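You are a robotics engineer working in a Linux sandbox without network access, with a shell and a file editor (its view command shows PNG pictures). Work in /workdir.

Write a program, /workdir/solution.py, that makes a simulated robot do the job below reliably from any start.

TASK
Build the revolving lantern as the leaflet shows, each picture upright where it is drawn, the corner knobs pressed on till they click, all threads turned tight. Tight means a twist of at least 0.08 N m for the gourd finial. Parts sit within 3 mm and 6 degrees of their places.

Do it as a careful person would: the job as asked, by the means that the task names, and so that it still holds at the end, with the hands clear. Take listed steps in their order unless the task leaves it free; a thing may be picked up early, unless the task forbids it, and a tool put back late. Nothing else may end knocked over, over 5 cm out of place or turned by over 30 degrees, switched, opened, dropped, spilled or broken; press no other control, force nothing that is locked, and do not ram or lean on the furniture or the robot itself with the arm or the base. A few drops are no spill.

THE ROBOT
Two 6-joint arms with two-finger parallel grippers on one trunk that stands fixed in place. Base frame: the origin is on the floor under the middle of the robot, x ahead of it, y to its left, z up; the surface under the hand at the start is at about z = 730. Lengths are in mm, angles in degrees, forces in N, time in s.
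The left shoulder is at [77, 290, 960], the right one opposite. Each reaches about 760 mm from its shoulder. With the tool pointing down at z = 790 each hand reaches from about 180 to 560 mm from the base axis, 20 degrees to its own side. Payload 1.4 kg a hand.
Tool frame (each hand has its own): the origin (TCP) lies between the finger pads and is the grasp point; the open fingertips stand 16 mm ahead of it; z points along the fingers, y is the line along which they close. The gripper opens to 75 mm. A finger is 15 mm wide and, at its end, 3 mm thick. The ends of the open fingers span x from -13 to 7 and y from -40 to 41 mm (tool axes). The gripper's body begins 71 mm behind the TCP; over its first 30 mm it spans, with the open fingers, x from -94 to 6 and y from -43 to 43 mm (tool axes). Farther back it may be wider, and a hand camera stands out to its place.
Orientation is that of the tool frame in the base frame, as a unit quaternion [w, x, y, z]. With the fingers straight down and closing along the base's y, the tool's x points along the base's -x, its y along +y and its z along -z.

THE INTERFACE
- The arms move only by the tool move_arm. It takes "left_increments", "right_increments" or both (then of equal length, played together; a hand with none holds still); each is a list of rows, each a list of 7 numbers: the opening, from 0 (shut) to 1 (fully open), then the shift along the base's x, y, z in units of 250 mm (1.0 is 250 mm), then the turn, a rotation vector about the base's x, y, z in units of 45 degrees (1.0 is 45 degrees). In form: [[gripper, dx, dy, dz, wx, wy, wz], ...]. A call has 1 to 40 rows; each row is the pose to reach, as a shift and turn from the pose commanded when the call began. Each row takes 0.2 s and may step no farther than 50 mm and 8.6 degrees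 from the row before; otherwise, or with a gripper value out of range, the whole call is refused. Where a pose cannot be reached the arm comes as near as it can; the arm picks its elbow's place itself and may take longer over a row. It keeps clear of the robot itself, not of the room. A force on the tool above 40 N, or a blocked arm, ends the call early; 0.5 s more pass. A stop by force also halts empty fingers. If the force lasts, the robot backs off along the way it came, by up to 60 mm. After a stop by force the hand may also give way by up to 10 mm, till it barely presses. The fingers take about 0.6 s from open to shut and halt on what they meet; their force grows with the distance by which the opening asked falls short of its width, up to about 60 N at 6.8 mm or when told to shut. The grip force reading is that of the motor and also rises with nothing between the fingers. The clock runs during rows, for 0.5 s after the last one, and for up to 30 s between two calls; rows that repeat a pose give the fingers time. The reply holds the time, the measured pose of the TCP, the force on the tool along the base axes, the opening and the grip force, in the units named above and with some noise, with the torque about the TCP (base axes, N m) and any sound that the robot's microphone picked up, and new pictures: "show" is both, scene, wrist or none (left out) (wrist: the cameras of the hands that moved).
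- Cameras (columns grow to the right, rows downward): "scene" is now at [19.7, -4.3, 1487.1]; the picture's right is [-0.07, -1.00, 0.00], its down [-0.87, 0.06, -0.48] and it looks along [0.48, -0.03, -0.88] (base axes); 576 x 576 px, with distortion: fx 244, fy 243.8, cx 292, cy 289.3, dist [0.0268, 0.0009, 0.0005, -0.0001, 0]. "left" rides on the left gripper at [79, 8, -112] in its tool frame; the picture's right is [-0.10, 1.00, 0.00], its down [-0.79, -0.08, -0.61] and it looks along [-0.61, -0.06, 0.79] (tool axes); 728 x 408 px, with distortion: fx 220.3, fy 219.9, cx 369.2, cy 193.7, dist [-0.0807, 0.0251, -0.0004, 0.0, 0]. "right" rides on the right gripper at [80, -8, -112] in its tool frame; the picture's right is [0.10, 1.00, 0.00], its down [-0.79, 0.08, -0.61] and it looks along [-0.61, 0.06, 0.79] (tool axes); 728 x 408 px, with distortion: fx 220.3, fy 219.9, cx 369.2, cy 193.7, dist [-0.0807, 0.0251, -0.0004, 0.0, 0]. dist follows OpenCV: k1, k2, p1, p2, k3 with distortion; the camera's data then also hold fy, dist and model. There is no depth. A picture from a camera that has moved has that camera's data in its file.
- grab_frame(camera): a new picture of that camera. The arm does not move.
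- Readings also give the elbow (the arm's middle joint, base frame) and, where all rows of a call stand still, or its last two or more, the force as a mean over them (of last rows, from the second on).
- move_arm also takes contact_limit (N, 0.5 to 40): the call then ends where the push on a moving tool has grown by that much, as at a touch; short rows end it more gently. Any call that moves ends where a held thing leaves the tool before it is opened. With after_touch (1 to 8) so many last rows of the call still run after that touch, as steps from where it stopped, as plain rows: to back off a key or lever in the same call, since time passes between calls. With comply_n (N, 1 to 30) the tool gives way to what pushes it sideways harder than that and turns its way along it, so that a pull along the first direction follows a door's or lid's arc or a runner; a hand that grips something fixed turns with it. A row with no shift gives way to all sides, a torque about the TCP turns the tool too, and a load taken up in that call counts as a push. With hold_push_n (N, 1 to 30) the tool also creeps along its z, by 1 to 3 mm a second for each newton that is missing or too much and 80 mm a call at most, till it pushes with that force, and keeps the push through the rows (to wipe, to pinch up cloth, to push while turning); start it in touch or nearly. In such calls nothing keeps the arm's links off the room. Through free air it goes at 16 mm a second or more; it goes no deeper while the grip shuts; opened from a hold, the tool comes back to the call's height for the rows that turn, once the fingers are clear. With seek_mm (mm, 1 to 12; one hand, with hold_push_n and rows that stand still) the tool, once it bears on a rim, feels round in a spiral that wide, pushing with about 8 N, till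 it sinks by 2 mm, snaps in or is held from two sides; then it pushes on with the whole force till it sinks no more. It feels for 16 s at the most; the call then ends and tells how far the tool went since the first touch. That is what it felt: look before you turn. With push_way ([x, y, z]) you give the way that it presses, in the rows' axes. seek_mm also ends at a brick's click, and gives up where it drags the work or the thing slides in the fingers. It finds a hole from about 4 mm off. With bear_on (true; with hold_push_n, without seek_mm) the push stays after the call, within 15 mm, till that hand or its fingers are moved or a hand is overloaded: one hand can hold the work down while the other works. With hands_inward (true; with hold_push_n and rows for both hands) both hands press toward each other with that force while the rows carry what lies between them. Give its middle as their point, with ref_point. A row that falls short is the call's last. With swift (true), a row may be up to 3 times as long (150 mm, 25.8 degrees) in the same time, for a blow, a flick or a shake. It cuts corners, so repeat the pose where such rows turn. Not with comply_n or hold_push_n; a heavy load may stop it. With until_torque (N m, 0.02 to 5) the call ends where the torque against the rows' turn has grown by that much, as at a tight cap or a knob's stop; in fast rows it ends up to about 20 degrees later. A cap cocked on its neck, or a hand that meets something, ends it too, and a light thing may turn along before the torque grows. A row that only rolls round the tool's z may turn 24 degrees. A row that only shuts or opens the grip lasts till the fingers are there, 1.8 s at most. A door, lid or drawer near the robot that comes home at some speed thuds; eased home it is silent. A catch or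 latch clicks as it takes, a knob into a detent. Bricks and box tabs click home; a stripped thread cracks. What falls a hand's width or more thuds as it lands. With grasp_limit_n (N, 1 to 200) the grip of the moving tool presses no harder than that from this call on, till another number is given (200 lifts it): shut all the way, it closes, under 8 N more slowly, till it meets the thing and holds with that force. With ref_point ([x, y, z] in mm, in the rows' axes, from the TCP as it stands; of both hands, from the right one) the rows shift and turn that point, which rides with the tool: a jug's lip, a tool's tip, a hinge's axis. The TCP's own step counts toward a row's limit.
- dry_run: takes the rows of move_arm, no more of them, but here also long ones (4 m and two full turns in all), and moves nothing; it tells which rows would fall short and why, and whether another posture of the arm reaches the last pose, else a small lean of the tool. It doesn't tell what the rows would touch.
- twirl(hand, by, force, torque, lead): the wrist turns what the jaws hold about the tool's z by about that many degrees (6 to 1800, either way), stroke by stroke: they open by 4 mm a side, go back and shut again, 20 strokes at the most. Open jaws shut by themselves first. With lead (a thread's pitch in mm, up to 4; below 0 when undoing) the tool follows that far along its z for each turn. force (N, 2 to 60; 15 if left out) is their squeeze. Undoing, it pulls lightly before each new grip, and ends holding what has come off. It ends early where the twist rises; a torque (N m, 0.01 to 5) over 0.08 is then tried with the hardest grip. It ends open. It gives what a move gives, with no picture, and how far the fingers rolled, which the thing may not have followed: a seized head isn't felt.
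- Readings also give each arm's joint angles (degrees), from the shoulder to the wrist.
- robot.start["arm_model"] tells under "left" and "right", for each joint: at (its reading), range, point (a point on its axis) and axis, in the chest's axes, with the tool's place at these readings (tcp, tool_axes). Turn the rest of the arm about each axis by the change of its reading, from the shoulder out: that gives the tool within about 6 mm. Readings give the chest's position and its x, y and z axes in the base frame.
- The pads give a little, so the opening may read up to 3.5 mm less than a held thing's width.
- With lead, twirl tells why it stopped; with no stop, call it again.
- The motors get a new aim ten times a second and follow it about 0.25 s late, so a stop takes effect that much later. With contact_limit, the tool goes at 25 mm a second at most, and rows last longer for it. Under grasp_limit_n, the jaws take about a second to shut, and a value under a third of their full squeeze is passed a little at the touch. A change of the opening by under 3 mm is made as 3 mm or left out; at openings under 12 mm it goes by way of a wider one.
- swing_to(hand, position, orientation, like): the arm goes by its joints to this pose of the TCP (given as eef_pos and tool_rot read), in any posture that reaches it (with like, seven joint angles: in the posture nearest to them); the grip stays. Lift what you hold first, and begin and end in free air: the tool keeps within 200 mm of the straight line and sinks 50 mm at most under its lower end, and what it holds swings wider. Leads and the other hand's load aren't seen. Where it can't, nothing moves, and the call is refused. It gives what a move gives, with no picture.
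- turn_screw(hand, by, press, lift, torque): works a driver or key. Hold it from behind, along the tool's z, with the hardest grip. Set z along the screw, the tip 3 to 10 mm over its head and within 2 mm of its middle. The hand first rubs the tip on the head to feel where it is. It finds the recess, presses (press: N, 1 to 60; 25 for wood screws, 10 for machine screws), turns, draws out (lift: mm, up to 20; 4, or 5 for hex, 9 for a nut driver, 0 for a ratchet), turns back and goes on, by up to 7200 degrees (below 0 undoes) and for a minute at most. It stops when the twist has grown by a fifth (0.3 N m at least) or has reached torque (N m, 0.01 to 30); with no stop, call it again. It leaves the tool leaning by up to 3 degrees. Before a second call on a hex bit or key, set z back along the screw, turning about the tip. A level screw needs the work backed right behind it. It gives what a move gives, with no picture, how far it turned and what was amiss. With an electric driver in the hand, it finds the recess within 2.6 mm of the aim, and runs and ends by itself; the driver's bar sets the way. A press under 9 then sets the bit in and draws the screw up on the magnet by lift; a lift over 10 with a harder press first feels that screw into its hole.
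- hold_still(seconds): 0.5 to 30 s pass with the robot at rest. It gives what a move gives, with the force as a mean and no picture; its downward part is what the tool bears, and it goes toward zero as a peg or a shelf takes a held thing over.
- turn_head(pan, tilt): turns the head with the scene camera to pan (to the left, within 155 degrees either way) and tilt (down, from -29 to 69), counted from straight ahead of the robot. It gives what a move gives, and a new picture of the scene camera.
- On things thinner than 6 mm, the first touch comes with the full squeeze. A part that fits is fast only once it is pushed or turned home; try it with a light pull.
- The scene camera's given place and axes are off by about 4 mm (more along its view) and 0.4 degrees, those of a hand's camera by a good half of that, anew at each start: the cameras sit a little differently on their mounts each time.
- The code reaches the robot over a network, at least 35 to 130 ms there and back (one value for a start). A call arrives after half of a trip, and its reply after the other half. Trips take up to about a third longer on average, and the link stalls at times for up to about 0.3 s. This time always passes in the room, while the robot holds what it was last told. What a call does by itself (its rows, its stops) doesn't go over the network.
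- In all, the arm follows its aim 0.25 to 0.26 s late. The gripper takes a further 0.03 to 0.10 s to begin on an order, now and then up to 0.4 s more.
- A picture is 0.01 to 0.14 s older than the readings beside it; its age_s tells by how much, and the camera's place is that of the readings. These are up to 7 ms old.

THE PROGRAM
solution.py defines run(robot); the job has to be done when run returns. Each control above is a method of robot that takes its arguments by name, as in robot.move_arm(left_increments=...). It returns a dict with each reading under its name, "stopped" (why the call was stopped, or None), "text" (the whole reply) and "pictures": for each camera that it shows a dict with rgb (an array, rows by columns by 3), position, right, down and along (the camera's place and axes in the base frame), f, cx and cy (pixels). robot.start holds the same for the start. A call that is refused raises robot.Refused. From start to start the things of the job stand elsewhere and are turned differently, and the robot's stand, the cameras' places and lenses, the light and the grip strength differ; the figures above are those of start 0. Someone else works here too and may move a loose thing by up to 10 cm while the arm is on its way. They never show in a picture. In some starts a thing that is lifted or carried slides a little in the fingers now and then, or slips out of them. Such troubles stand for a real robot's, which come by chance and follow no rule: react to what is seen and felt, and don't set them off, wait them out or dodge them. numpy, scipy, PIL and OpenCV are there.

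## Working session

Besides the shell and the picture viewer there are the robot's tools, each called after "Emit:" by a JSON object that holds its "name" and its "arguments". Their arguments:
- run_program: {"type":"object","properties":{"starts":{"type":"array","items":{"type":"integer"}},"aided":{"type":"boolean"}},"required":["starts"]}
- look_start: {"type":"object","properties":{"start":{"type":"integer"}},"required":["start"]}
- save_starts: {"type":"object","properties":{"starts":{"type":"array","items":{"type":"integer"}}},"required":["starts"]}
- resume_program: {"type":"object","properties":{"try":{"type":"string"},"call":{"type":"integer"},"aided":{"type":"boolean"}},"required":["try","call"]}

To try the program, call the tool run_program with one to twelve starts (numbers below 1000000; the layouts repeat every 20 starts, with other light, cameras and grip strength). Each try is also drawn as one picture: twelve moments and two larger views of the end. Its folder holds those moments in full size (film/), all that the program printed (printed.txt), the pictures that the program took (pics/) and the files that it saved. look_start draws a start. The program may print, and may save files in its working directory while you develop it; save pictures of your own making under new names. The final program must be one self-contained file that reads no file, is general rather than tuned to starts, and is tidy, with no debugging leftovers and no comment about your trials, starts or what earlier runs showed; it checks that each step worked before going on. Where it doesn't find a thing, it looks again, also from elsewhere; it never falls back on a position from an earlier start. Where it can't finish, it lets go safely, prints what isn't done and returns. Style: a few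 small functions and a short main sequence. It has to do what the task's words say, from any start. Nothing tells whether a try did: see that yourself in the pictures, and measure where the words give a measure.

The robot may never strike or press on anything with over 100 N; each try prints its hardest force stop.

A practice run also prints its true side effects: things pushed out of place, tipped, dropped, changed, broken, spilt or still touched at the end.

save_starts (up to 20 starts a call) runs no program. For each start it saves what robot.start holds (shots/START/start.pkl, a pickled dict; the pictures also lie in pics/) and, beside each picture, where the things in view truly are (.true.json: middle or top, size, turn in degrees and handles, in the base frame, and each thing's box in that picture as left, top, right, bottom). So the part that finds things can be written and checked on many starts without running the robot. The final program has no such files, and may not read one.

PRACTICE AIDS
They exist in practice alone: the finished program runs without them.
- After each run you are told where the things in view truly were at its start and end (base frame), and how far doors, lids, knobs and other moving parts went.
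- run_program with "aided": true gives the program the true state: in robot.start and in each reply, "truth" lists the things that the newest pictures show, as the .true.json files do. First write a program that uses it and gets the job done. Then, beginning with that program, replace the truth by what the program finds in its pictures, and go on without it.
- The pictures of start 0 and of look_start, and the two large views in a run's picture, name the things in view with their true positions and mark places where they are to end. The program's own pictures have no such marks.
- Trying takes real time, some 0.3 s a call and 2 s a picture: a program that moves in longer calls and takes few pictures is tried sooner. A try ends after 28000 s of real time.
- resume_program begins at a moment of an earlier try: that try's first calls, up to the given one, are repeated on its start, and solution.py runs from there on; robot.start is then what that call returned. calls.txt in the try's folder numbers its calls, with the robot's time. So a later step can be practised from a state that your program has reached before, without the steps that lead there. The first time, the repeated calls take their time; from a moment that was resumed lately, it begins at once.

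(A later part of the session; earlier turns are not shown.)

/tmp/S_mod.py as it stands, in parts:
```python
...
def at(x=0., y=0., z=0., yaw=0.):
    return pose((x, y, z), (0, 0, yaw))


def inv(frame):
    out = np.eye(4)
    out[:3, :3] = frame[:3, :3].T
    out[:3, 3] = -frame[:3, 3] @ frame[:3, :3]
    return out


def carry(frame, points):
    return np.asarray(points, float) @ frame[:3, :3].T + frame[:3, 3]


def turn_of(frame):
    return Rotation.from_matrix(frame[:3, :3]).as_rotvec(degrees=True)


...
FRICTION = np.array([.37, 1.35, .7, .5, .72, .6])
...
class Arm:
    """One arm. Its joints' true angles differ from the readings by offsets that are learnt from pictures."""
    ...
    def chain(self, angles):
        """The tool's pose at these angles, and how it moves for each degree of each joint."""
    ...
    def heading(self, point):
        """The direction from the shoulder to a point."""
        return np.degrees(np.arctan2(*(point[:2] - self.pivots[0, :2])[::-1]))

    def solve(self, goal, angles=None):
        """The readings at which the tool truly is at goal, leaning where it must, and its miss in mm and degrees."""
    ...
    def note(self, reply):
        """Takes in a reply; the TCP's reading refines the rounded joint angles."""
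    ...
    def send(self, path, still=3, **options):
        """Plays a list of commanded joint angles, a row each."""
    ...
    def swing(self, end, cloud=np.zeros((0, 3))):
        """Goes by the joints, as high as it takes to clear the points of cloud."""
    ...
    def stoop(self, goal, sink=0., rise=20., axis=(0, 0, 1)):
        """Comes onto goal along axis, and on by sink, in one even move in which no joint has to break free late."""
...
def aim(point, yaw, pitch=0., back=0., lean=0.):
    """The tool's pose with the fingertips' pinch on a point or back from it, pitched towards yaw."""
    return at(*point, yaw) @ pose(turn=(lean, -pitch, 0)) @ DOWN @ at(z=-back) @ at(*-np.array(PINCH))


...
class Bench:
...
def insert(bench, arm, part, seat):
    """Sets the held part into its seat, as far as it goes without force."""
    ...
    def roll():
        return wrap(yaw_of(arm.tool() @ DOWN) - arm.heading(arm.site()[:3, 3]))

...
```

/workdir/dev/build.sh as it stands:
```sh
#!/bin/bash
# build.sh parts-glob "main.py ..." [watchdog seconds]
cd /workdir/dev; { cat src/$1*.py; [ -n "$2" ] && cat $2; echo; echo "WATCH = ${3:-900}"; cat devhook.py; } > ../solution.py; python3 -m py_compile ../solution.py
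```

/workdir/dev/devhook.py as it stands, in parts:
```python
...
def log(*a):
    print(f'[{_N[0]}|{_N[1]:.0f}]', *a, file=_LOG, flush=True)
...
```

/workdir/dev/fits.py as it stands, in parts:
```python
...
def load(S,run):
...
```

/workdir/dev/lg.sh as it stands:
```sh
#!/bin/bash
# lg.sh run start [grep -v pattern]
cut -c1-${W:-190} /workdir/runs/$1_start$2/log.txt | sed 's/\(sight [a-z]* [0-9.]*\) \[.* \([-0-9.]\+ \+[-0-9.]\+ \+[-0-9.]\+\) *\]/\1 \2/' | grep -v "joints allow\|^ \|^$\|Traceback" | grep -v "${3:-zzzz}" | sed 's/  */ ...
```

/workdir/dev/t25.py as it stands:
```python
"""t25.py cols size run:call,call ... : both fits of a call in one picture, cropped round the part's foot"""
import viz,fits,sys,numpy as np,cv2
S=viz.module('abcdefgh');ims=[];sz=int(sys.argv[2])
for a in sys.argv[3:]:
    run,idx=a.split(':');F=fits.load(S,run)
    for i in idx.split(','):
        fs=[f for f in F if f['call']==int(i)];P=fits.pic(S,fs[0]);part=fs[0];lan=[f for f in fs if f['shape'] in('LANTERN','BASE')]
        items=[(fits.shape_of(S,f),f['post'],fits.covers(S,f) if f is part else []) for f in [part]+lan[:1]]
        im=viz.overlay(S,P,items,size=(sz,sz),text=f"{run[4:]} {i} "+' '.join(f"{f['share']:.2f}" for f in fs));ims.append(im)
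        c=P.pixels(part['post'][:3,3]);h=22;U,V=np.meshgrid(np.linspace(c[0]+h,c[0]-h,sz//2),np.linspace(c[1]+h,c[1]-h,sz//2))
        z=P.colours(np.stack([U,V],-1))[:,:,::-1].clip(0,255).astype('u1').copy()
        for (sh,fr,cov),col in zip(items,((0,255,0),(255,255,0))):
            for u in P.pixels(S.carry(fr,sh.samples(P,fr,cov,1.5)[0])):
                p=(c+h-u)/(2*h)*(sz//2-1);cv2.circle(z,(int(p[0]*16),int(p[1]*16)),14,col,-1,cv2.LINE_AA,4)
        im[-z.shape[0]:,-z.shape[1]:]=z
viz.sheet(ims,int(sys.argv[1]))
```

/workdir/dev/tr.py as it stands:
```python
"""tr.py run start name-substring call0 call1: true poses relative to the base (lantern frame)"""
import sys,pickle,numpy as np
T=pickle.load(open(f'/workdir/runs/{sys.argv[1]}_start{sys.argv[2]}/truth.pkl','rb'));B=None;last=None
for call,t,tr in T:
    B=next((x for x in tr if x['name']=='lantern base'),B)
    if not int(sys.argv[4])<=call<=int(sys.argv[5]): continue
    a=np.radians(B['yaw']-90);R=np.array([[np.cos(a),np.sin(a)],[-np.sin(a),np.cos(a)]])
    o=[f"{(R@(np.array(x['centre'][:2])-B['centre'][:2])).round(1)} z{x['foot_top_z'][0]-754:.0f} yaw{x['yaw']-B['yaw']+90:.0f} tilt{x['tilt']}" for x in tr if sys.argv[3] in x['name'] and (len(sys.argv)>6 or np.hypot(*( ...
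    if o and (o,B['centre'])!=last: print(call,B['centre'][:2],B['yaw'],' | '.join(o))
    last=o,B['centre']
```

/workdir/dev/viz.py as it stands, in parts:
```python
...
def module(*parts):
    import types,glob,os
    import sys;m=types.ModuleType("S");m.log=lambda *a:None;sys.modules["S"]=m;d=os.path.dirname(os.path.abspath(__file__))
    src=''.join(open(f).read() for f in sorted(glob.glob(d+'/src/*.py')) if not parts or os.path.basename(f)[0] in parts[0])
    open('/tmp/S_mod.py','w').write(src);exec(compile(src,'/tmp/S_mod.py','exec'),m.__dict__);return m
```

```bash
cd /workdir/runs; paste -d'|' <(cut -c1-110 033_start1/log.txt | grep -v '  stoop') | sed 's/  */ /g'; grep -v "  stoop\|step\|back" 033_start3/log.txt | sed 's/  */ /g'
```

```text
[0|0] swing right 22 80 0 11
[1|3] rate [-0. 0.28 0.59 -0.86 -0. 0. ] [ 40.38 17.37 105.3 37.28 89.9 0.06]
[13|28] stoop [-0.38 -1.05 -0.64 0.68 -0.49 -0.52] [0.12 0.19 0.35 0.25 0.05 0.11]
[25|56] style 0.15 10 1 [-0.53 -0.99 -0.59 0.56 -0.65 -0.6 ] [0.08 0.15 0.21 0.16 0.15 0.12]
[37|79] style 0.3 6 1 [-0.5 -0.98 -0.62 0.59 -0.64 -0.61] [0.09 0.09 0.04 0.13 0.08 0.12]
[49|101] style 0.6 5 1 [-0.49 -0.99 -0.39 0.49 -0.53 -0.6 ] [0.1 0.22 0.23 0.21 0.08 0.12]
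[61|122] style 1.0 4 2 [-0.39 -0.95 -0.59 0.67 -0.59 -0.5 ] [0.24 0.19 0.26 0.21 0.14 0.13]
[73|151] style 0.15 12 0.4 [-0.54 -1.15 -0.55 0.64 -0.66 -0.6 ] [0.07 0.16 0.2 0.22 0.18 0.09]
[74|155] wait [ 0.06 0.01 0.08 -0.02 0.02 -0.01]
[75|158] wait [ 0.01 0.05 0.02 -0.01 -0. 0. ]
[76|162] wait [ 0.02 -0. 0.07 -0.03 -0.01 0. ]
[77|166] wait [0.06 0.07 0.02 0.04 0.02 0.1 ]
[78|167] step 0.05 [0.39 1.13 0.15 0.33 0.77 0.62]
[79|168] step 0.05 [0.44 1. 0.22 0.38 0.72 0.47]
[80|169] step 0.05 [0.49 0.99 0.25 0.41 0.76 0.42]
[81|170] step 0.05 [0.25 0.86 0.3 0.47 0.41 0.47]
[82|171] step 0.05 [0.29 0.92 0.3 0.49 0.47 0.52]
[83|172] step 0.05 [0.32 0.97 0.34 0.34 0.53 0.56]
[84|174] step 0.05 [0.36 1.01 0.38 0.4 0.58 0.61]
[85|175] step 0.05 [0.42 0.86 0.43 0.44 0.62 0.46]
[86|176] step 0.05 [0.41 0.9 0.48 0.49 0.56 0.42]
[87|177] step 0.05 [0.41 0.94 0.52 0.55 0.63 0.36]
[88|178] step 0.1 [0.31 1.03 0.54 0.43 0.63 0.26]
[89|179] step 0.1 [0.4 0.79 0.64 0.55 0.53 0.46]
[90|181] step 0.1 [0.42 0.88 0.73 0.66 0.62 0.56]
[91|182] step 0.1 [0.55 0.96 0.48 0.49 0.71 0.67]
[92|183] step 0.1 [0.48 1.07 0.32 0.26 0.74 0.66]
[93|184] step 0.1 [0.58 1.15 0.03 0.15 0.8 0.77]
[94|185] step 0.1 [0.66 1.08 0.13 0.27 0.91 0.67]
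[95|186] step 0.1 [0.75 1.18 0.2 0.29 1.01 0.77]
[96|188] step 0.1 [0.4 0.66 0.34 0.44 0.43 0.56]
[97|189] step 0.1 [0.45 0.77 0.4 0.48 0.51 0.57]
[98|190] step 0.2 [0.53 0.97 0.4 0.47 0.62 0.76]
[99|191] step 0.2 [0.51 1.06 0.62 0.65 0.73 0.46]
[100|192] step 0.2 [0.58 0.95 0.79 0.87 0.7 0.57]
[101|193] step 0.2 [0.59 1.17 0.63 0.85 0.84 0.76]
[102|194] step 0.2 [0.54 0.85 0.7 0.77 0.72 0.57]
[103|196] step 0.2 [0.5 1. 0.8 0.8 0.83 0.56]
[104|197] step 0.2 [0.59 1.17 0.53 0.56 0.99 0.57]
[105|198] step 0.2 [0.27 1.08 0.45 0.54 0.4 0.37]
[106|199] step 0.2 [0.45 0.95 0.63 0.54 0.61 0.47]
[107|200] step 0.2 [0.57 1.16 0.54 0.64 0.8 0.67]
[108|201] back [0.37 0.98 0.27 0.32 0.6 0.47]
[109|202] back [0.17 0.75 0.11 0.16 0.4 0.37]
[110|204] back [-0.03 0.57 -0.07 0.05 0.2 0.17]
[111|205] back [-0.16 0.35 -0.27 -0.16 0.02 -0.03]
[112|206] back [-0.17 0.2 -0.48 -0.32 -0.08 -0.24]
[113|207] back [-0.38 0. -0.66 -0.34 -0.28 -0.44]
[114|208] back [-0.48 -0.24 -0.85 -0.57 -0.38 -0.64]
[115|209] back [-0.41 -0.4 -1.01 -0.5 -0.16 -0.34]
[116|211] back [-0.6 -0.54 -1.19 -0.44 -0.36 -0.54]
[117|212] back [-0.74 -0.76 -1.19 -0.34 -0.49 -0.63]
[118|213] back [-0.52 -0.94 -1.11 -0.42 -0.4 -0.83]
[119|214] back [-0.65 -1.13 -1.26 -0.55 -0.59 -0.63]
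[120|215] back [-0.7 -1.32 -1.05 -0.56 -0.71 -0.63]
[121|216] back [-0.51 -1.15 -1.17 -0.65 -0.51 -0.33]
[122|218] back [-0.44 -1.32 -0.84 -0.56 -0.49 -0.53]
[123|219] back [-0.62 -1.56 -0.49 -0.15 -0.6 -0.73]
[124|220] back [-0.69 -1.23 -0.71 -0.41 -0.57 -0.74]
[125|221] back [-0.6 -1.42 -0.9 -0.62 -0.71 -0.93]
[126|222] back [-0.54 -1.2 -0.89 -0.62 -0.49 -0.63]
[127|223] back [-0.49 -1.35 -1.06 -0.76 -0.57 -0.64]
[127|223] real 86.69188976287842 cpu 1.179374724
[0|0] swing right 22 80 0 9
[1|3] rate [ 0. 0.28 0.59 -0.86 0. 0. ] [ 40.36 17.52 105.31 37.28 89.91 -0.05]
[13|28] stoop [-0.37 -0.91 -0.77 0.76 -0.71 -0.65] [0.06 0.09 0.2 0.17 0.06 0.1 ]
[25|56] style 0.15 10 1 [-0.38 -0.88 -0.75 0.78 -0.72 -0.69] [0.11 0.14 0.17 0.15 0.16 0.12]
[37|79] style 0.3 6 1 [-0.35 -0.95 -0.74 0.77 -0.69 -0.7 ] [0.11 0.1 0.14 0.17 0.09 0.12]
[49|101] style 0.6 5 1 [-0.32 -1.05 -0.45 0.5 -0.6 -0.63] [0.03 0.11 0.09 0.16 0.1 0.08]
[61|122] style 1.0 4 2 [-0.28 -1. -0.44 0.67 -0.63 -0.56] [0.07 0.2 0.36 0.34 0.09 0.15]
[73|151] style 0.15 12 0.4 [-0.41 -1.02 -0.52 0.54 -0.65 -0.57] [0.04 0.09 0.13 0.24 0.1 0.12]
[74|155] wait [ 0.04 0. 0.06 -0.04 0.03 -0.01]
[75|158] wait [ 0.01 0.18 0.03 -0.06 -0. 0. ]
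[76|162] wait [ 0.01 0.02 0.02 0.01 -0.01 0. ]
[77|166] wait [ 0.05 0.03 0.01 -0.01 0.02 -0.01]
[127|224] real 90.40876603126526 cpu 1.319054586
```

```bash
cd /workdir/dev; cat > x12.py <<'E'
def run(robot):
    arm = Arm(robot, 'right'); rng = np.random.default_rng(0); D = []
    p = np.array((350, -55, 880.)); goal = aim(p, arm.heading(p), 20)
    arm.swing(arm.solve(goal)[0])
    end = arm.solve(goal, arm.read)[0]
    up = arm.solve(at(z=4) @ goal, end)[0]
    rate = end - up; ways = np.where(rate < -.06, -1, 1); log('rate', rate, end)
    def rec(tag):
        D.append((tag, arm.sent.copy(), arm.read.copy(), arm.chain(arm.sent)[0], arm.chain(arm.read)[0], arm.reply['t'])); _pk.dump(D, open('d.pkl', 'wb'))
    def joints(q):
        arm.sent = np.array(q); frame = arm.chain(arm.sent)[0]
        arm.note(robot.swing_to(hand=arm.side, position=frame[:3, 3].tolist(), like=np.insert(arm.sent, 2, 0).tolist(),
                                      orientation=np.roll(Rotation.from_matrix(frame[:3, :3]).as_quat(), 1).tolist()))
    joints(end - 3 * ways); rec('s0')
    joints(end); rec('s0')
    for step in (.05, .1, .2):
        for k in range(10):
            joints(arm.sent + ways * step); rec('swing')
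    for k in range(14):
        joints(arm.sent - ways * .25); rec('swingback')
    for k in range(8):
        e = end + rng.uniform(-.3, .3, 6)
        joints(e - 5 * rate - ways * (FRICTION + 1) + rng.uniform(-.3, .3, 6)); joints(e + ways * FRICTION); rec('swingstoop')
        for i in range(1, 3):
            arm.send([arm.sent + rate]); rec('on%d' % i)
    for k in range(8):
        arm.send([end - 5 * rate + rng.uniform(-2, 2, 6)], still=1); lead0 = arm.lead.copy(); arm.stoop(goal); arm.lead = lead0; rec('stoop')
    joints(end - 3 * ways); joints(end); rec('s1')
    for k in range(30):
        arm.send([arm.sent + rate * .06], still=2); rec('down')
    for k in range(30):
        arm.send([arm.sent + np.array([0, 0, 0, 0, 0, .1])], still=2); rec('roll')
E
./build.sh '[a-h]' x12.py 600
```

```text
(no output)
```

Emit:
{"name": "run_program", "arguments": {"starts": [3]}}

```text
start 3: the program ran to its end; ended at 177 s after 157 calls; force stops 0; side effects: none; picture: runs/034_start3/film.png
truly, at the start (base frame, mm): lantern base middle [521.0, -14.0, 742.0], turned 98.0 degrees; bamboo post middle [357.0, 218.0, 816.0], turned -91.0 degrees; bamboo post middle [427.0, 216.0, 816.0], turned -91.0 degrees; bamboo post middle [497.0, 214.0, 816.0], turned -91.0 degrees; bamboo post middle [567.0, 212.0, 816.0], turned -91.0 degrees; red star panel middle [427.0, 326.0, 798.0], turned -91.0 degrees; yellow carp panel middle [567.0, 322.0, 798.0], turned -91.0 degrees; blue moon panel middle [357.0, 328.0, 798.0], turned -91.0 degrees; green lotus panel middle [497.0, 324.0, 798.0], turned -91.0 degrees; tin candle middle [360.0, -290.0, 749.0], turned -90.0 degrees; tin candle middle [360.0, -365.0, 749.0], turned -90.0 degrees; lantern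 spindle middle [360.0, -430.0, 797.0], turned -90.0 degrees; paper shadow drum middle [570.0, -300.0, 768.0], turned -90.0 degrees; foil vane wheel middle [457.0, -300.0, 744.0], turned -90.0 degrees; lantern roof middle [533.0, -445.0, 751.0], turned -90.0 degrees; corner knob middle [355.0, 160.0, 747.0], turned -91.0 degrees
truly, at the end (base frame, mm): lantern base middle [521.0, -14.0, 742.0], turned 98.0 degrees; bamboo post middle [357.0, 218.0, 816.0], turned -91.0 degrees; bamboo post middle [427.0, 216.0, 816.0], turned -91.0 degrees; bamboo post middle [497.0, 214.0, 816.0], turned -91.0 degrees; bamboo post middle [567.0, 212.0, 816.0], turned -91.0 degrees; red star panel middle [427.0, 326.0, 798.0], turned -91.0 degrees; yellow carp panel middle [567.0, 322.0, 798.0], turned -91.0 degrees; blue moon panel middle [357.0, 328.0, 798.0], turned -91.0 degrees; green lotus panel middle [497.0, 324.0, 798.0], turned -91.0 degrees; tin candle middle [360.0, -290.0, 749.0], turned -90.0 degrees; tin candle middle [360.0, -365.0, 749.0], turned -90.0 degrees; lantern spindle middle [360.0, -430.0, 797.0], turned -90.0 degrees; paper shadow drum middle [570.0, -300.0, 768.0], turned -90.0 degrees; foil vane wheel middle [457.0, -300.0, 744.0], turned -90.0 degrees; lantern roof middle [533.0, -445.0, 751.0], turned -90.0 degrees; corner knob middle [355.0, 160.0, 747.0], turned -91.0 degrees
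```

```bash
cd /workdir/dev; cat > t26.py <<'E'
import pickle,sys,numpy as np,viz
S=viz.module('a');np.set_printoptions(precision=2,suppress=True,linewidth=200,floatmode='fixed',sign=' ')
D=pickle.load(open(f'/workdir/runs/{sys.argv[1]}/d.pkl','rb'));t0=0
for tag,s,r,Fs,Fr,t in D:
    tip=lambda F:S.carry(F,(-37,0,101))
    print(f'{tag:10s}',f'{t-t0:.1f}',s-r,Fs[:3,3]-Fr[:3,3],tip(Fs)-tip(Fr),S.turn_of(Fs@S.inv(Fr)));t0=t
E
tail -3 ../runs/034_start3/log.txt; python3 t26.py 034_start3
```

```text
[93|102]    stoop [ 1  1  1 -1  1  1] [ 0.06 -0.24  0.2  -0.3   0.1   0.07]
[95|106]    stoop [ 1  1  1 -1  1  1] [ 0.02  0.05 -0.09 -0.04 -0.02  0.27]
[157|177] real 73.66877222061157 cpu 1.260982235
s0         3.8 [-0.32 -1.32 -0.49  0.90 -1.20 -0.85] [-0.51  0.45 10.24] [-0.92  2.97 11.52] [ 1.20 -0.27  0.92]
s0         0.8 [ 0.20  0.81  0.79 -1.23  0.99  0.75] [ 0.48 -0.88 -8.09] [ 1.36 -2.74 -8.56] [-0.76 -0.14 -0.85]
swing      0.8 [ 0.23  0.73  0.84 -0.97  0.65  0.50] [-1.16 -0.97 -8.04] [-1.06 -2.44 -8.78] [-0.73  0.18 -0.46]
swing      0.7 [ 0.27  0.78  0.86 -0.94  0.70  0.45] [-1.44 -1.10 -8.46] [-1.43 -2.67 -9.32] [-0.84  0.21 -0.39]
swing      0.8 [ 0.32  0.81  0.65 -0.74  0.75  0.40] [-1.33 -0.78 -7.71] [-1.34 -2.34 -8.59] [-0.90  0.18 -0.31]
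swing      0.8 [ 0.37  0.81  0.73 -0.81  0.80  0.45] [-1.60 -0.71 -8.07] [-1.60 -2.35 -8.97] [-0.93  0.17 -0.32]
swing      0.7 [ 0.41  0.91  0.50 -0.57  0.86  0.50] [-1.57 -0.54 -7.74] [-1.63 -2.34 -8.77] [-1.03  0.24 -0.35]
swing      0.8 [ 0.46  0.94  0.56 -0.60  0.91  0.55] [-1.90 -0.54 -8.19] [-1.98 -2.44 -9.29] [-1.09  0.26 -0.37]
swing      0.7 [ 0.46  0.99  0.38 -0.37  0.88  0.59] [-2.01 -0.45 -7.80] [-2.21 -2.43 -9.02] [-1.12  0.36 -0.39]
swing      0.8 [ 0.49  1.03  0.44 -0.41  0.89  0.65] [-2.30 -0.51 -8.33] [-2.55 -2.58 -9.63] [-1.16  0.41 -0.43]
swing      0.7 [ 0.44  0.70  0.49 -0.47  0.64  0.60] [-2.26  0.05 -6.42] [-2.41 -1.38 -7.29] [-0.77  0.29 -0.34]
swing      0.8 [ 0.30  0.72  0.52 -0.52  0.59  0.55] [-1.71 -0.58 -6.67] [-1.82 -2.04 -7.53] [-0.75  0.31 -0.42]
swing      0.8 [ 0.41  0.81  0.62 -0.62  0.68  0.55] [-2.20 -0.43 -7.62] [-2.39 -2.01 -8.59] [-0.88  0.31 -0.35]
swing      0.7 [ 0.50  0.90  0.63 -0.69  0.79  0.65] [-2.39 -0.06 -8.17] [-2.51 -1.76 -9.17] [-0.94  0.29 -0.38]
swing      0.8 [ 0.39  1.00  0.72 -0.71  0.79  0.65] [-2.32 -1.02 -9.20] [ -2.54  -3.00 -10.40] [-1.06  0.41 -0.49]
swing      0.7 [ 0.49  1.09  0.61 -0.61  0.89  0.65] [-2.53 -0.69 -9.33] [ -2.81  -2.78 -10.63] [-1.18  0.41 -0.42]
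swing      0.8 [ 0.28  0.82  0.70 -0.63  0.70  0.55] [-1.99 -1.46 -8.03] [-2.13 -3.26 -9.07] [-0.94  0.35 -0.47]
swing      0.8 [ 0.37  0.82  0.81 -0.73  0.70  0.65] [-2.60 -1.12 -8.46] [-2.78 -2.90 -9.51] [-0.92  0.37 -0.48]
swing      0.7 [ 0.37  0.89  0.82 -0.80  0.80  0.65] [-2.38 -1.26 -8.93] [-2.47 -3.18 -9.99] [-1.01  0.32 -0.50]
swing      0.8 [ 0.47  1.05  0.44 -0.62  0.90  0.75] [-1.73 -0.16 -8.19] [-1.68 -2.13 -9.19] [-1.03  0.24 -0.53]
swing      0.8 [ 0.56  1.11  0.51 -0.52  1.01  0.85] [-2.66 -0.52 -8.95] [ -2.76  -2.83 -10.22] [-1.23  0.37 -0.57]
swing      0.7 [ 0.50  1.20  0.34 -0.39  0.99  0.85] [-2.22 -0.60 -8.79] [ -2.35  -2.99 -10.11] [-1.25  0.42 -0.63]
swing      0.8 [ 0.44  0.84  0.57 -0.59  0.81  0.85] [-2.31 -0.53 -7.49] [-2.24 -2.43 -8.41] [-0.91  0.26 -0.62]
swing      0.8 [ 0.55  1.07  0.61 -0.75  1.01  0.85] [-2.35 -0.38 -8.98] [ -2.23  -2.55 -10.00] [-1.12  0.21 -0.58]
swing      0.7 [ 0.22  1.10  0.61 -0.72  0.52  0.74] [-1.99 -1.12 -9.18] [ -2.30  -2.95 -10.29] [-0.85  0.54 -0.65]
swing      0.8 [ 0.44  1.11  0.51 -0.61  0.72  0.84] [-2.55 -0.43 -8.81] [-2.77 -2.40 -9.91] [-0.97  0.44 -0.59]
swing      0.7 [ 0.35  0.97  0.50 -0.51  0.71  0.75] [-2.31 -1.05 -7.96] [-2.47 -3.00 -9.01] [-0.97  0.39 -0.58]
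swing      0.8 [ 0.34  1.04  0.67 -0.69  0.71  0.75] [-2.49 -1.36 -9.01] [ -2.69  -3.38 -10.11] [-1.00  0.42 -0.59]
swing      0.7 [ 0.51  1.19  0.50 -0.52  0.93  0.94] [-2.94 -0.92 -9.25] [ -3.09  -3.32 -10.50] [-1.21  0.42 -0.67]
swing      0.8 [ 0.36  1.00  0.67 -0.64  0.81  0.85] [-2.64 -1.63 -8.74] [-2.69 -3.82 -9.81] [-1.06  0.37 -0.69]
swing      0.8 [ 0.47  1.15  0.46 -0.60  1.00  0.95] [-2.20 -0.88 -8.70] [-2.04 -3.25 -9.71] [-1.15  0.23 -0.73]
swing      0.7 [ 0.48  0.78  0.53 -0.59  0.80  0.65] [-2.39 -0.54 -6.76] [-2.29 -2.22 -7.46] [-0.89  0.10 -0.37]
swingback  0.8 [ 0.14  0.53  0.28 -0.34  0.34  0.30] [-0.98 -0.70 -4.28] [-1.07 -1.65 -4.76] [-0.49  0.17 -0.24]
swingback  0.7 [-0.04  0.28  0.02 -0.09  0.11  0.05] [ 0.17 -0.55 -1.78] [ 0.11 -0.97 -2.01] [-0.21  0.09 -0.11]
swingback  0.8 [-0.07  0.06 -0.22  0.14 -0.05 -0.10] [ 0.74  0.14  0.56] [ 0.71  0.21  0.57] [ 0.02  0.00  0.04]
swingback  0.8 [-0.21 -0.17 -0.48  0.38 -0.21 -0.35] [ 1.80  0.31  3.00] [ 1.84  0.84  3.27] [ 0.24 -0.12  0.19]
swingback  0.7 [-0.38 -0.41 -0.71  0.54 -0.45 -0.60] [ 3.04  0.60  5.43] [ 3.17  1.73  6.04] [ 0.56 -0.24  0.33]
swingback  0.8 [-0.46 -0.62 -0.96  0.62 -0.69 -0.65] [ 4.01  1.71  7.78] [ 4.30  3.48  8.80] [ 0.97 -0.37  0.37]
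swingback  0.8 [-0.50 -0.86 -1.04  0.74 -0.94 -0.70] [ 4.01  2.21  9.55] [  4.24   4.49  10.79] [ 1.26 -0.37  0.45]
swingback  0.7 [-0.43 -1.11 -0.86  0.72 -0.80 -0.65] [  3.47   1.83  10.30] [  3.94   4.05  11.66] [ 1.24 -0.53  0.43]
swingback  0.8 [-0.35 -1.32 -0.65  0.61 -0.66 -0.60] [  3.03   1.64  10.81] [  3.77   3.85  12.35] [ 1.24 -0.71  0.42]
swingback  0.7 [-0.43 -1.51 -0.69  0.49 -0.80 -0.55] [  3.84   2.17  12.23] [  4.89   4.79  14.17] [ 1.57 -0.88  0.34]
swingback  0.8 [-0.55 -1.55 -0.77  0.51 -0.96 -0.70] [  4.40   2.07  12.83] [  5.41   4.95  14.89] [ 1.71 -0.89  0.41]
swingback  0.8 [-0.45 -1.39 -0.98  0.69 -0.79 -0.65] [  4.38   2.27  12.81] [  5.39   4.86  14.75] [ 1.51 -0.91  0.42]
swingback  0.7 [-0.37 -1.30 -1.06  0.69 -0.75 -0.70] [  4.30   2.71  12.66] [  5.26   5.32  14.61] [ 1.46 -0.94  0.54]
swingback  0.8 [-0.56 -1.42 -0.86  0.62 -0.79 -0.75] [  4.51   1.31  12.56] [  5.56   3.81  14.53] [ 1.46 -0.94  0.41]
swingstoop 1.6 [ 0.30  0.50  0.33 -1.60  0.72  0.69] [ 2.89  2.98 -3.69] [ 4.63  2.67 -2.78] [ 0.15 -0.88 -0.59]
on1        1.4 [ 0.29  0.73  0.49 -0.55  0.62  0.39] [-1.43 -0.71 -6.52] [-1.50 -2.11 -7.30] [-0.78  0.20 -0.29]
on2        1.3 [ 0.21  1.03  0.28 -0.49  0.51  0.40] [-0.98 -0.56 -7.43] [-1.30 -2.03 -8.40] [-0.80  0.39 -0.33]
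swingstoop 1.7 [ 0.48  0.62  0.06 -1.62  0.93  0.68] [ 3.64  4.39 -3.16] [ 5.67  4.14 -2.05] [ 0.11 -1.15 -0.45]
on1        1.4 [ 0.37  0.88  0.50 -0.62  0.63  0.58] [-1.85 -0.26 -7.43] [-2.00 -1.78 -8.33] [-0.81  0.31 -0.38]
on2        1.3 [ 0.38  1.12  0.37 -0.57  0.63  0.58] [-1.81 -0.11 -8.32] [-2.15 -1.77 -9.40] [-0.90  0.43 -0.37]
swingstoop 1.7 [ 0.27  0.63  0.03 -1.54  0.75  0.73] [ 4.01  3.64 -3.19] [ 5.96  3.37 -2.18] [ 0.20 -0.99 -0.65]
on1        1.3 [ 0.20  0.85  0.51 -0.68  0.53  0.64] [-1.20 -0.69 -7.22] [-1.24 -2.20 -8.00] [-0.68  0.31 -0.57]
on2        1.4 [ 0.18  0.97  0.68 -0.77  0.54  0.64] [-1.76 -1.39 -8.71] [-2.00 -3.12 -9.73] [-0.81  0.46 -0.59]
swingstoop 1.7 [ 0.47  0.41  0.47 -1.91  0.95  0.75] [ 3.07  3.73 -3.70] [ 5.29  3.49 -2.51] [ 0.15 -1.23 -0.53]
on1        1.3 [ 0.32  0.67  0.73 -0.79  0.67  0.54] [-1.85 -0.81 -7.07] [-1.78 -2.26 -7.77] [-0.75  0.16 -0.40]
on2        1.4 [ 0.29  0.96  0.45 -0.53  0.68  0.54] [-1.66 -1.05 -7.71] [-1.86 -2.82 -8.74] [-0.94  0.36 -0.44]
swingstoop 1.6 [ 0.27  0.59  0.21 -1.67  0.75  0.78] [ 3.65  3.35 -3.72] [ 5.61  3.01 -2.71] [ 0.19 -0.97 -0.70]
on1        1.4 [ 0.20  0.78  0.60 -0.74  0.54  0.59] [-1.31 -0.83 -7.17] [-1.32 -2.27 -7.91] [-0.66  0.27 -0.52]
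on2        1.4 [ 0.22  0.91  0.86 -0.79  0.53  0.49] [-2.60 -1.81 -9.17] [ -3.05  -3.50 -10.31] [-0.90  0.52 -0.41]
swingstoop 1.6 [ 0.34  0.59  0.18 -1.56  0.82  0.85] [ 3.30  3.48 -3.55] [ 5.22  3.03 -2.62] [ 0.13 -0.94 -0.72]
on1        1.4 [ 0.27  0.82  0.45 -0.42  0.50  0.55] [-2.00 -0.74 -6.98] [-2.34 -2.25 -7.98] [-0.78  0.45 -0.41]
on2        1.3 [ 0.27  1.15  0.23 -0.21  0.50  0.55] [-2.12 -0.82 -8.08] [-2.80 -2.62 -9.46] [-0.98  0.69 -0.41]
swingstoop 1.7 [ 0.40  0.73 -0.00 -1.48  0.79  0.75] [ 3.40  4.03 -3.67] [ 5.16  3.67 -2.80] [ 0.08 -0.91 -0.55]
on1        1.4 [ 0.22  0.93  0.53 -0.61  0.49  0.75] [-1.83 -0.80 -7.92] [-2.08 -2.44 -8.91] [-0.72  0.50 -0.65]
on2        1.4 [ 0.20  0.99  0.80 -0.77  0.49  0.75] [-2.55 -1.57 -9.39] [ -2.95  -3.38 -10.57] [-0.83  0.62 -0.66]
swingstoop 1.6 [ 0.39  0.64  0.05 -1.67  0.79  0.79] [ 3.89  4.43 -3.28] [ 5.93  4.28 -2.16] [ 0.24 -1.08 -0.59]
on1        1.4 [ 0.42  0.90  0.46 -0.50  0.78  0.79] [-2.13 -0.40 -7.38] [-2.18 -2.27 -8.37] [-0.93  0.33 -0.57]
on2        1.3 [ 0.38  1.17  0.48 -0.72  0.79  0.79] [-1.72 -0.41 -9.01] [ -1.82  -2.40 -10.09] [-0.99  0.38 -0.61]
stoop      4.1 [ 0.42  1.00  0.65 -0.64  0.82  0.78] [-2.43 -0.83 -8.91] [ -2.61  -2.90 -10.10] [-1.05  0.43 -0.59]
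stoop      4.0 [ 0.33  0.82  0.87 -0.84  0.62  0.58] [-2.43 -1.04 -8.69] [-2.67 -2.66 -9.68] [-0.85  0.38 -0.42]
stoop      3.9 [ 0.19  1.16  0.49 -0.74  0.63  0.57] [-0.85 -0.92 -9.05] [ -1.04  -2.74 -10.12] [-0.90  0.42 -0.56]
stoop      4.2 [ 0.27  1.00  0.63 -0.66  0.54  0.67] [-2.09 -0.83 -8.80] [-2.46 -2.55 -9.93] [-0.84  0.54 -0.54]
stoop      4.1 [ 0.45  1.05  0.86 -0.96  0.71  0.68] [ -2.65  -0.39 -10.05] [ -2.95  -2.16 -11.17] [-0.95  0.43 -0.42]
stoop      4.1 [ 0.34  1.17  0.51 -0.53  0.81  0.58] [-1.91 -1.24 -9.35] [ -2.27  -3.40 -10.70] [-1.18  0.50 -0.48]
stoop      4.0 [ 0.41  0.89  0.85 -0.83  0.83  0.67] [-2.43 -1.02 -9.02] [ -2.51  -2.94 -10.08] [-1.01  0.32 -0.50]
stoop      4.1 [ 0.37  1.18  0.56 -0.58  0.70  0.88] [-2.46 -0.71 -9.62] [ -2.85  -2.85 -10.99] [-1.03  0.64 -0.70]
s1         1.6 [ 0.27  1.12  0.34 -0.79  1.10  0.95] [ 0.51 -0.43 -8.09] [ 1.22 -2.73 -8.93] [-0.97  0.06 -1.00]
down       1.2 [ 0.24  0.91  0.33 -0.77  0.61  0.55] [ 0.06  0.37 -6.75] [ 0.29 -0.93 -7.33] [-0.60  0.11 -0.48]
down       1.1 [ 0.26  0.90  0.37 -0.70  0.60  0.55] [-0.41  0.18 -6.92] [-0.31 -1.18 -7.62] [-0.65  0.19 -0.46]
down       1.2 [ 0.24  0.91  0.42 -0.74  0.61  0.55] [-0.40  0.00 -7.17] [-0.30 -1.40 -7.89] [-0.67  0.20 -0.48]
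down       1.2 [ 0.24  0.92  0.40 -0.71  0.61  0.55] [-0.44 -0.03 -7.21] [-0.37 -1.46 -7.96] [-0.69  0.22 -0.48]
down       1.1 [ 0.27  0.95  0.42 -0.78  0.60  0.55] [-0.45  0.23 -7.43] [-0.38 -1.14 -8.15] [-0.67  0.21 -0.45]
down       1.2 [ 0.28  0.96  0.44 -0.84  0.60  0.55] [-0.45  0.32 -7.58] [-0.37 -1.02 -8.27] [-0.65  0.20 -0.44]
down       1.2 [ 0.21  0.93  0.46 -0.68  0.58  0.55] [-0.71 -0.49 -7.57] [-0.75 -2.01 -8.44] [-0.73  0.31 -0.51]
down       1.1 [ 0.21  0.95  0.47 -0.66  0.59  0.55] [-0.85 -0.61 -7.79] [-0.95 -2.19 -8.73] [-0.77  0.36 -0.52]
down       1.2 [ 0.20  0.96  0.50 -0.71  0.59  0.55] [-0.76 -0.61 -7.94] [-0.83 -2.18 -8.85] [-0.76  0.34 -0.52]
down       1.1 [ 0.19  0.97  0.52 -0.77  0.59  0.55] [-0.67 -0.61 -8.08] [-0.71 -2.17 -8.98] [-0.75  0.32 -0.53]
down       1.2 [ 0.19  1.00  0.50 -0.79  0.59  0.55] [-0.54 -0.49 -8.12] [-0.56 -2.03 -8.99] [-0.74  0.31 -0.53]
down       1.2 [ 0.18  1.01  0.53 -0.74  0.60  0.55] [-0.75 -0.79 -8.36] [-0.85 -2.42 -9.34] [-0.80  0.37 -0.54]
down       1.1 [ 0.19  1.01  0.57 -0.78  0.59  0.55] [-0.84 -0.78 -8.52] [-0.94 -2.40 -9.50] [-0.79  0.37 -0.53]
down       1.2 [ 0.17  0.99  0.60 -0.62  0.60  0.55] [-1.42 -1.45 -8.70] [-1.70 -3.26 -9.90] [-0.92  0.51 -0.55]
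down       1.2 [ 0.20  0.99  0.61 -0.64  0.59  0.55] [-1.51 -1.25 -8.73] [-1.80 -3.02 -9.91] [-0.90  0.50 -0.53]
down       1.1 [ 0.20  1.01  0.60 -0.65  0.59  0.55] [-1.46 -1.21 -8.78] [-1.76 -2.98 -9.96] [-0.90  0.50 -0.53]
down       1.2 [ 0.12  1.01  0.64 -0.68  0.52  0.54] [-1.29 -1.54 -8.95] [ -1.60  -3.29 -10.13] [-0.86  0.54 -0.58]
down       1.1 [ 0.14  1.00  0.53 -0.66  0.52  0.54] [-1.01 -1.08 -8.40] [-1.25 -2.72 -9.47] [-0.79  0.48 -0.55]
down       1.2 [ 0.13  1.01  0.55 -0.72  0.52  0.54] [-0.92 -1.08 -8.54] [-1.13 -2.71 -9.59] [-0.78  0.46 -0.56]
down       1.2 [ 0.16  1.03  0.58 -0.78  0.50  0.55] [-1.01 -0.82 -8.69] [-1.24 -2.38 -9.70] [-0.75  0.45 -0.53]
down       1.1 [ 0.16  1.06  0.56 -0.79  0.51  0.55] [-0.89 -0.79 -8.81] [-1.11 -2.36 -9.83] [-0.76  0.45 -0.53]
down       1.3 [ 0.16  1.06  0.58 -0.85  0.51  0.55] [-0.80 -0.70 -8.87] [-0.97 -2.23 -9.84] [-0.73  0.42 -0.53]
down       1.2 [ 0.15  1.08  0.63 -0.89  0.51  0.45] [-0.80 -0.89 -9.20] [ -1.04  -2.41 -10.21] [-0.78  0.42 -0.45]
down       1.1 [ 0.15  1.09  0.66 -0.94  0.51  0.45] [-0.80 -0.88 -9.36] [ -1.02  -2.40 -10.35] [-0.77  0.41 -0.45]
down       1.2 [ 0.11  1.10  0.67 -0.92  0.49  0.45] [-0.79 -1.15 -9.49] [ -1.06  -2.71 -10.54] [-0.78  0.46 -0.49]
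down       1.1 [ 0.16  1.10  0.70 -0.82  0.51  0.45] [-1.40 -1.29 -9.73] [ -1.83  -2.94 -10.93] [-0.88  0.54 -0.44]
down       1.2 [ 0.16  1.14  0.68 -0.85  0.51  0.45] [-1.28 -1.17 -9.85] [ -1.70  -2.82 -11.04] [-0.87  0.54 -0.44]
down       1.1 [ 0.17  1.14  0.72 -0.89  0.50  0.45] [ -1.36  -1.17 -10.01] [ -1.79  -2.80 -11.20] [-0.87  0.54 -0.43]
down       1.2 [ 0.17  1.14  0.75 -0.93  0.50  0.45] [ -1.36  -1.16 -10.07] [ -1.76  -2.78 -11.24] [-0.86  0.52 -0.43]
down       1.2 [ 0.17  1.15  0.77 -0.99  0.50  0.45] [ -1.27  -1.07 -10.21] [ -1.65  -2.66 -11.34] [-0.84  0.50 -0.43]
roll       1.1 [ 0.16  1.11  0.76 -0.97  0.51  0.55] [-1.30 -1.09 -9.96] [ -1.60  -2.72 -11.06] [-0.80  0.51 -0.53]
roll       1.2 [ 0.17  1.11  0.71 -0.93  0.50  0.65] [-1.30 -0.90 -9.77] [ -1.56  -2.56 -10.86] [-0.77  0.53 -0.61]
roll       1.2 [ 0.10  1.05  0.71 -0.86  0.49  0.75] [-1.26 -1.29 -9.42] [ -1.45  -3.05 -10.53] [-0.74  0.57 -0.77]
roll       1.1 [ 0.18  1.06  0.64 -0.77  0.50  0.55] [-1.43 -1.02 -9.20] [ -1.78  -2.65 -10.34] [-0.81  0.53 -0.51]
roll       1.2 [ 0.15  1.02  0.66 -0.79  0.51  0.65] [-1.32 -1.16 -9.04] [ -1.56  -2.85 -10.13] [-0.77  0.52 -0.64]
roll       1.2 [ 0.12  1.04  0.61 -0.76  0.52  0.74] [-1.15 -1.15 -8.93] [ -1.32  -2.93 -10.02] [-0.76  0.53 -0.76]
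roll       1.1 [ 0.13  1.03  0.60 -0.76  0.52  0.84] [-1.20 -1.00 -8.84] [-1.31 -2.80 -9.91] [-0.72  0.55 -0.84]
roll       1.2 [ 0.12  1.01  0.59 -0.76  0.52  0.94] [-1.15 -0.94 -8.66] [-1.18 -2.77 -9.69] [-0.67  0.54 -0.94]
roll       1.1 [ 0.14  1.00  0.58 -0.75  0.51  0.65] [-1.08 -0.98 -8.57] [-1.25 -2.63 -9.59] [-0.74  0.47 -0.64]
roll       1.2 [ 0.14  0.99  0.57 -0.76  0.52  0.74] [-1.04 -0.92 -8.48] [-1.13 -2.61 -9.47] [-0.70  0.48 -0.74]
roll       1.2 [ 0.10  0.89  0.58 -0.75  0.49  0.85] [-0.94 -0.91 -7.88] [-0.90 -2.56 -8.76] [-0.59  0.45 -0.87]
roll       1.1 [ 0.10  0.85  0.60 -0.76  0.49  0.95] [-1.01 -0.87 -7.71] [-0.90 -2.54 -8.56] [-0.55  0.45 -0.96]
roll       1.2 [ 0.14  0.82  0.57 -0.77  0.51  0.65] [-0.80 -0.76 -7.35] [-0.73 -2.22 -8.11] [-0.60  0.31 -0.64]
roll       1.2 [ 0.10  0.82  0.57 -0.77  0.49  0.75] [-0.71 -0.85 -7.35] [-0.60 -2.36 -8.10] [-0.55  0.35 -0.78]
roll       1.1 [ 0.10  0.80  0.57 -0.77  0.49  0.85] [-0.75 -0.78 -7.26] [-0.59 -2.33 -8.01] [-0.52  0.36 -0.87]
roll       1.2 [ 0.11  0.80  0.57 -0.77  0.48  0.85] [-0.80 -0.73 -7.26] [-0.65 -2.27 -8.00] [-0.52  0.36 -0.86]
roll       1.1 [ 0.11  0.76  0.59 -0.78  0.48  0.95] [-0.87 -0.69 -7.10] [-0.64 -2.25 -7.81] [-0.47  0.36 -0.95]
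roll       1.2 [ 0.12  0.75  0.59 -0.77  0.48  0.65] [-0.80 -0.82 -7.02] [-0.70 -2.22 -7.72] [-0.54  0.30 -0.66]
roll       1.2 [ 0.10  0.75  0.59 -0.77  0.49  0.75] [-0.75 -0.85 -7.01] [-0.60 -2.32 -7.71] [-0.52  0.31 -0.77]
roll       1.1 [ 0.10  0.75  0.59 -0.77  0.49  0.85] [-0.80 -0.79 -7.01] [-0.61 -2.31 -7.71] [-0.50  0.33 -0.87]
roll       1.2 [ 0.10  0.75  0.59 -0.77  0.49  0.95] [-0.85 -0.73 -7.01] [-0.61 -2.30 -7.71] [-0.47  0.36 -0.96]
roll       1.2 [ 0.09  0.71  0.60 -0.74  0.49  0.65] [-0.77 -1.04 -6.86] [-0.65 -2.47 -7.55] [-0.55  0.29 -0.69]
roll       1.1 [ 0.09  0.70  0.60 -0.73  0.49  0.75] [-0.81 -0.97 -6.77] [-0.64 -2.44 -7.46] [-0.52  0.30 -0.78]
roll       1.2 [ 0.09  0.63  0.62 -0.74  0.49  0.75] [-0.77 -1.01 -6.43] [-0.53 -2.45 -7.06] [-0.49  0.26 -0.79]
roll       1.1 [ 0.07  0.49  0.60 -0.74  0.50  0.85] [-0.52 -0.84 -5.47] [-0.05 -2.20 -5.90] [-0.37  0.16 -0.89]
roll       1.2 [ 0.10  0.52  0.57 -0.68  0.49  0.55] [-0.60 -0.94 -5.53] [-0.35 -2.16 -6.02] [-0.47  0.14 -0.59]
roll       1.2 [ 0.10  0.51  0.56 -0.67  0.49  0.65] [-0.64 -0.87 -5.44] [-0.34 -2.13 -5.93] [-0.44  0.16 -0.68]
roll       1.1 [ 0.09  0.51  0.56 -0.68  0.49  0.75] [-0.60 -0.81 -5.43] [-0.24 -2.13 -5.91] [-0.41  0.17 -0.78]
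roll       1.2 [ 0.09  0.50  0.56 -0.68  0.49  0.85] [-0.64 -0.75 -5.35] [-0.23 -2.10 -5.81] [-0.38  0.18 -0.88]
roll       1.2 [ 0.09  0.47  0.58 -0.69  0.49  0.95] [-0.71 -0.71 -5.27] [-0.24 -2.10 -5.71] [-0.34  0.19 -0.97]
```

```bash
cd /workdir/dev; for s in 1 4 5 7 9 11 13; do echo "== $s"; ./lg.sh 030 $s | grep "=====\|TROUBLE" | awk '{printf "%s ", $0}' | sed 's/=====//g' | cut -c1-700; echo; done
```

```text
== 1
[77|157]  candle [99|195]  candle [117|231]  spindle [147|294] TROUBLE the spindle does not go into its seat 

== 4
[66|132]  candle [84|167]  candle [102|203]  spindle [136|273] TROUBLE the spindle does not go into its seat 

== 5
[65|132]  candle [83|168]  candle [101|203]  spindle [119|240]  drum [125|253] TROUBLE the fingers missed the drum [153|306] TROUBLE the fingers missed the drum [196|388]  wheel [214|423]  post [236|476]  post [258|521]  post [280|563]  post [312|629]  star panel [350|747] TROUBLE the star panel does not go into its seat 

== 7
[67|133]  candle [71|136] TROUBLE the candle is not where it was [115|216]  candle [119|221] TROUBLE the candle is not where it was [145|267] TROUBLE the candle is not where it was [193|349]  spindle [227|417] TROUBLE the spindle does not go into its seat 

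== 9
[77|160]  candle [99|199]  candle [117|234]  spindle [135|273]  drum [141|285] TROUBLE the fingers missed the drum [186|368]  wheel [204|403]  post [226|453]  post [256|522] TROUBLE the post does not go into its seat 

== 11
[66|131]  candle [84|168]  candle [102|204]  spindle [120|245]  drum [126|257] TROUBLE the fingers missed the drum [154|306] TROUBLE the lantern is not where it was [182|358] TROUBLE the lantern is not where it was [210|408] TROUBLE the lantern is not where it was [238|459] TROUBLE the lantern is not where it was 

== 13
[22|50] TROUBLE the base is not where it was put [101|224]  candle [119|262]  candle [137|296]  spindle [155|334]  drum [174|374]  wheel [192|410]  post [214|461]  post [232|505]  post [250|545]  post [268|587]  star panel [299|674] TROUBLE the star panel does not go into its seat 
```

```bash
cd /workdir/dev; ./lg.sh 030 5 "swing" | awk -F'[[|]' '$2>=312' | head -60; python3 t25.py 4 400 030_start5:323,325,327,330 030_start13:310,312,314,317
```

```text
[312|629] sight left 0.87 410.89 -62.44 -1.78
[312|629] locate 0.88 [ 0.2 0.18 3.29 -0.01 0.34 -0.03]
[312|629] inspect post 0.88 [0.2 0.18 3.29] [-0.01 0.34 -0.03]
[312|629] ===== star panel
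[314|629] plan 110 pitch 50 [-25.61 0. 120.32] yaws 88 -90 [ 14.2 40.17 84.44 72.59 139.37 104.96]
[316|637] locate 0.64 [-15.51 -18. -0.35 -0.41 0.03 -0.7 ]
[318|637] plan 113 pitch 50 [-25.61 0. 120.32] yaws 87 -90 [ 15.44 44.48 77.26 76.21 139.21 106.29]
[320|640] locate 0.61 [ 1.14 -1.06 0.41 -0.29 0.05 0.15]
[321|645] stoop [-1 -1 1 -1 1 -1] [-0.05 -0.1 -0.24 0.43 -0.06 -0.06]
[321|645] at grip [ 0.91 -0.08 0.47] [ 0.15 -0.02 -0.14]
[322|648] gripped star panel 2.6 31.4 [ 1.79 -0.57 2.11]
[324|650] locate 0.78 [-0.07 -0.62 -0. 0.2 -0.08 0.05]
[324|650] locate 0.81 [-1.08 -0.56 -1.18 0.04 -2.1 0.04]
[327|662] locate 0.7 [ 0.04 0.05 0.06 -0.07 -0. -0.01]
[327|662] locate 0.76 [ 0.37 -0.02 -1.86 -0.16 -1.43 -0. ]
[327|662] sight left 0.88 412.35 -61.76 -1.44
[328|666] stoop [ 1 -1 1 -1 1 1] [ 0.1 -0.11 -1.02 0.37 -0.08 -0.05]
[329|666] locate 0.74 [ 0.07 -0. 0. 0.02 -0.07 -0.01]
[329|666] locate 0.77 [ 0.48 -0.03 -2.12 -0.07 -1.63 -0.01]
[329|666] sight left 0.71 412.88 -59.04 -1.78
[329|666] hover [-0.86 2.61 -6.73]
[330|673] height [ 1.1 -1.97 106.86] [-0.29 0.35 -0.03] [7.3, -2.0, 1.3]
[331|677] height [-1.71 -2.14 4.14] [-0.41 0.5 0.08] [-0.5, 0.8, 4.0]
[332|677] locate 0.0 [0. 0. 0. 0. 0. 0.]
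[332|677] locate 0.0 [0. 0. 0. 0. 0. 0.]
[332|677] sight left 0.83 411.65 -61.08 -1.83
[332|677] STUCK
[332|677] height [-7.12 1.24 4.69] [-0.22 0.78 0.47] [-0.5, 0.8, 4.0]
[334|690] stoop [ 1 -1 1 -1 1 1] [-0.07 1.18 -3.3 0.75 -0.32 -0.23]
[335|690] locate 0.81 [ 0.09 0.24 -0.24 -0.12 -0.12 -0.03]
[335|690] locate 0.85 [ 1.24 0.13 -2.6 -0.19 -1.32 -0.02]
[335|690] sight left 0.87 412.3 -61.77 -1.84
[335|690] hover [-7.45 4.97 -7.7 ]
[336|696] height [ 10.75 9.52 129.56] [ 2.34 -2.09 -0.39] [7.1, -2.4, 5.2]
[336|696] height [ 10.75 9.52 129.56] [ 2.34 -2.09 -0.39] [7.1, -2.4, 5.2]
[337|696] locate 0.61 [ 0.09 0.25 0. 0.11 -0.06 -0.03]
[337|696] locate 0.63 [ 0.94 0.11 -3.53 -0.01 -4.32 -0.02]
[337|696] sight left 0.58 411.59 -61.28 -1.92
[337|696] STUCK
[337|696] height [ 13.18 13.57 135.22] [ 3.25 -2.64 -0.41] [7.1, -2.4, 5.2]
[339|704] stoop [ 1 -1 1 -1 1 1] [-0.04 2.01 -0.65 0.43 -0.24 -0.03]
[340|704] locate 0.7 [ 0.08 -0.25 0.02 0.49 -0.23 -0. ]
[340|704] locate 0.75 [ 0.83 -0.32 -1.59 0.06 -6.36 0.01]
[340|704] sight left 0.77 410.95 -61.3 -1.9
[340|704] hover [ 0.69 -0.89 15.72]
[341|710] height [ -0.41 -1.42 105.2 ] [-0.43 0.42 -0.15] [8.2, -3.4, 2.3]
[342|715] height [ 0.26 -6.61 3.89] [-0.87 -0.11 -0.11] [-0.1, 0.3, 2.6]
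[343|715] locate 0.0 [-1.07 -0.6 -0.23 0.05 0.79 0.19]
[343|715] locate 0.0 [ 1.23 -0.45 10.23 0.25 6.5 0.17]
[343|715] sight left 0.87 409.51 -62.22 -1.47
[343|715] STUCK
[343|715] height [-2.72 -6.8 5.02] [-1.09 0.57 -0.25] [-0.1, 0.3, 2.6]
[345|728] stoop [ 1 -1 1 -1 1 1] [-0.13 0.01 -2.18 0.51 -0.18 -0.18]
[346|728] locate 0.77 [ 0.25 0.77 0. 0.08 -0.12 -0.09]
[346|728] locate 0.88 [ 3.13 0.5 -4.03 -0.19 -3.72 -0.06]
[346|728] sight left 0.54 409.6 -61.92 -1.42
[346|728] hover [ -6.25 2.9 -11.83]
[347|734] height [ 1.13 -0.61 105.78] [-0.47 0.36 -0.12] [8.5, -3.2, 3.4]
[348|738] height [-0.26 -6.18 4.81] [-0.78 0.17 -0.13] [-1.1, 0.2, 3.6]
[349|738] locate 0.0 [0. 0. 0. 0. 0. 0.]Traceback (most recent call last):
  File "/workdir/dev/t25.py", line 7, in <module>
    fs=[f for f in F if f['call']==int(i)];P=fits.pic(S,fs[0]);part=fs[0];lan=[f for f in fs if f['shape'] in('LANTERN','BASE')]
                                                        ~~^^^
IndexError: list index out of range
```

```bash
cd /workdir/dev; python3 tr.py 030 5 star 320 352; python3 tr.py 030 13 star 299 340;  ./lg.sh 030 13 "swing" | awk -F'[[|]' '$2>=299' | grep -v "locate\|sight" | head -60; python3 t25.py 4 400 030_start5:324,327,329,332 030_start13:311,313
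```

```text
327 [398.0, -52.0] 89.0 [59. -1.] z162 yaw91 tilt1
329 [398.0, -52.0] 89.0 [61.1 -5.9] z146 yaw91 tilt0
332 [398.0, -52.0] 89.0 [61.  -0.9] z1 yaw90 tilt1
335 [398.0, -52.0] 89.0 [50.1 -4.1] z137 yaw90 tilt2
337 [398.0, -52.0] 89.0 [ 69.5 -25.8] z128 yaw89 tilt11
340 [398.0, -52.0] 89.0 [ 58.3 -14. ] z162 yaw90 tilt8
343 [398.0, -52.0] 89.0 [ 52.3 -14.1] z0 yaw90 tilt8
346 [398.0, -52.0] 89.0 [ 54.3 -16.1] z137 yaw90 tilt7
349 [398.0, -52.0] 89.0 [ 52.3 -14.1] z0 yaw90 tilt8
[299|674] TROUBLE the star panel does not go into its seat
[302|682] lantern 0.17 [388.89 -39.86] -92.49382852493683
[302|682] no view [363.99 -14.14 983.51] 0
[302|682] no view [342.75 -22.21 976.05] 0
[302|682] no view [382. -19.91 988.49] 0
[302|682] real 534.0701775550842 cpu 72.396738807Traceback (most recent call last):
  File "/workdir/dev/t25.py", line 7, in <module>
    fs=[f for f in F if f['call']==int(i)];P=fits.pic(S,fs[0]);part=fs[0];lan=[f for f in fs if f['shape'] in('LANTERN','BASE')]
                                                        ~~^^^
IndexError: list index out of range
```

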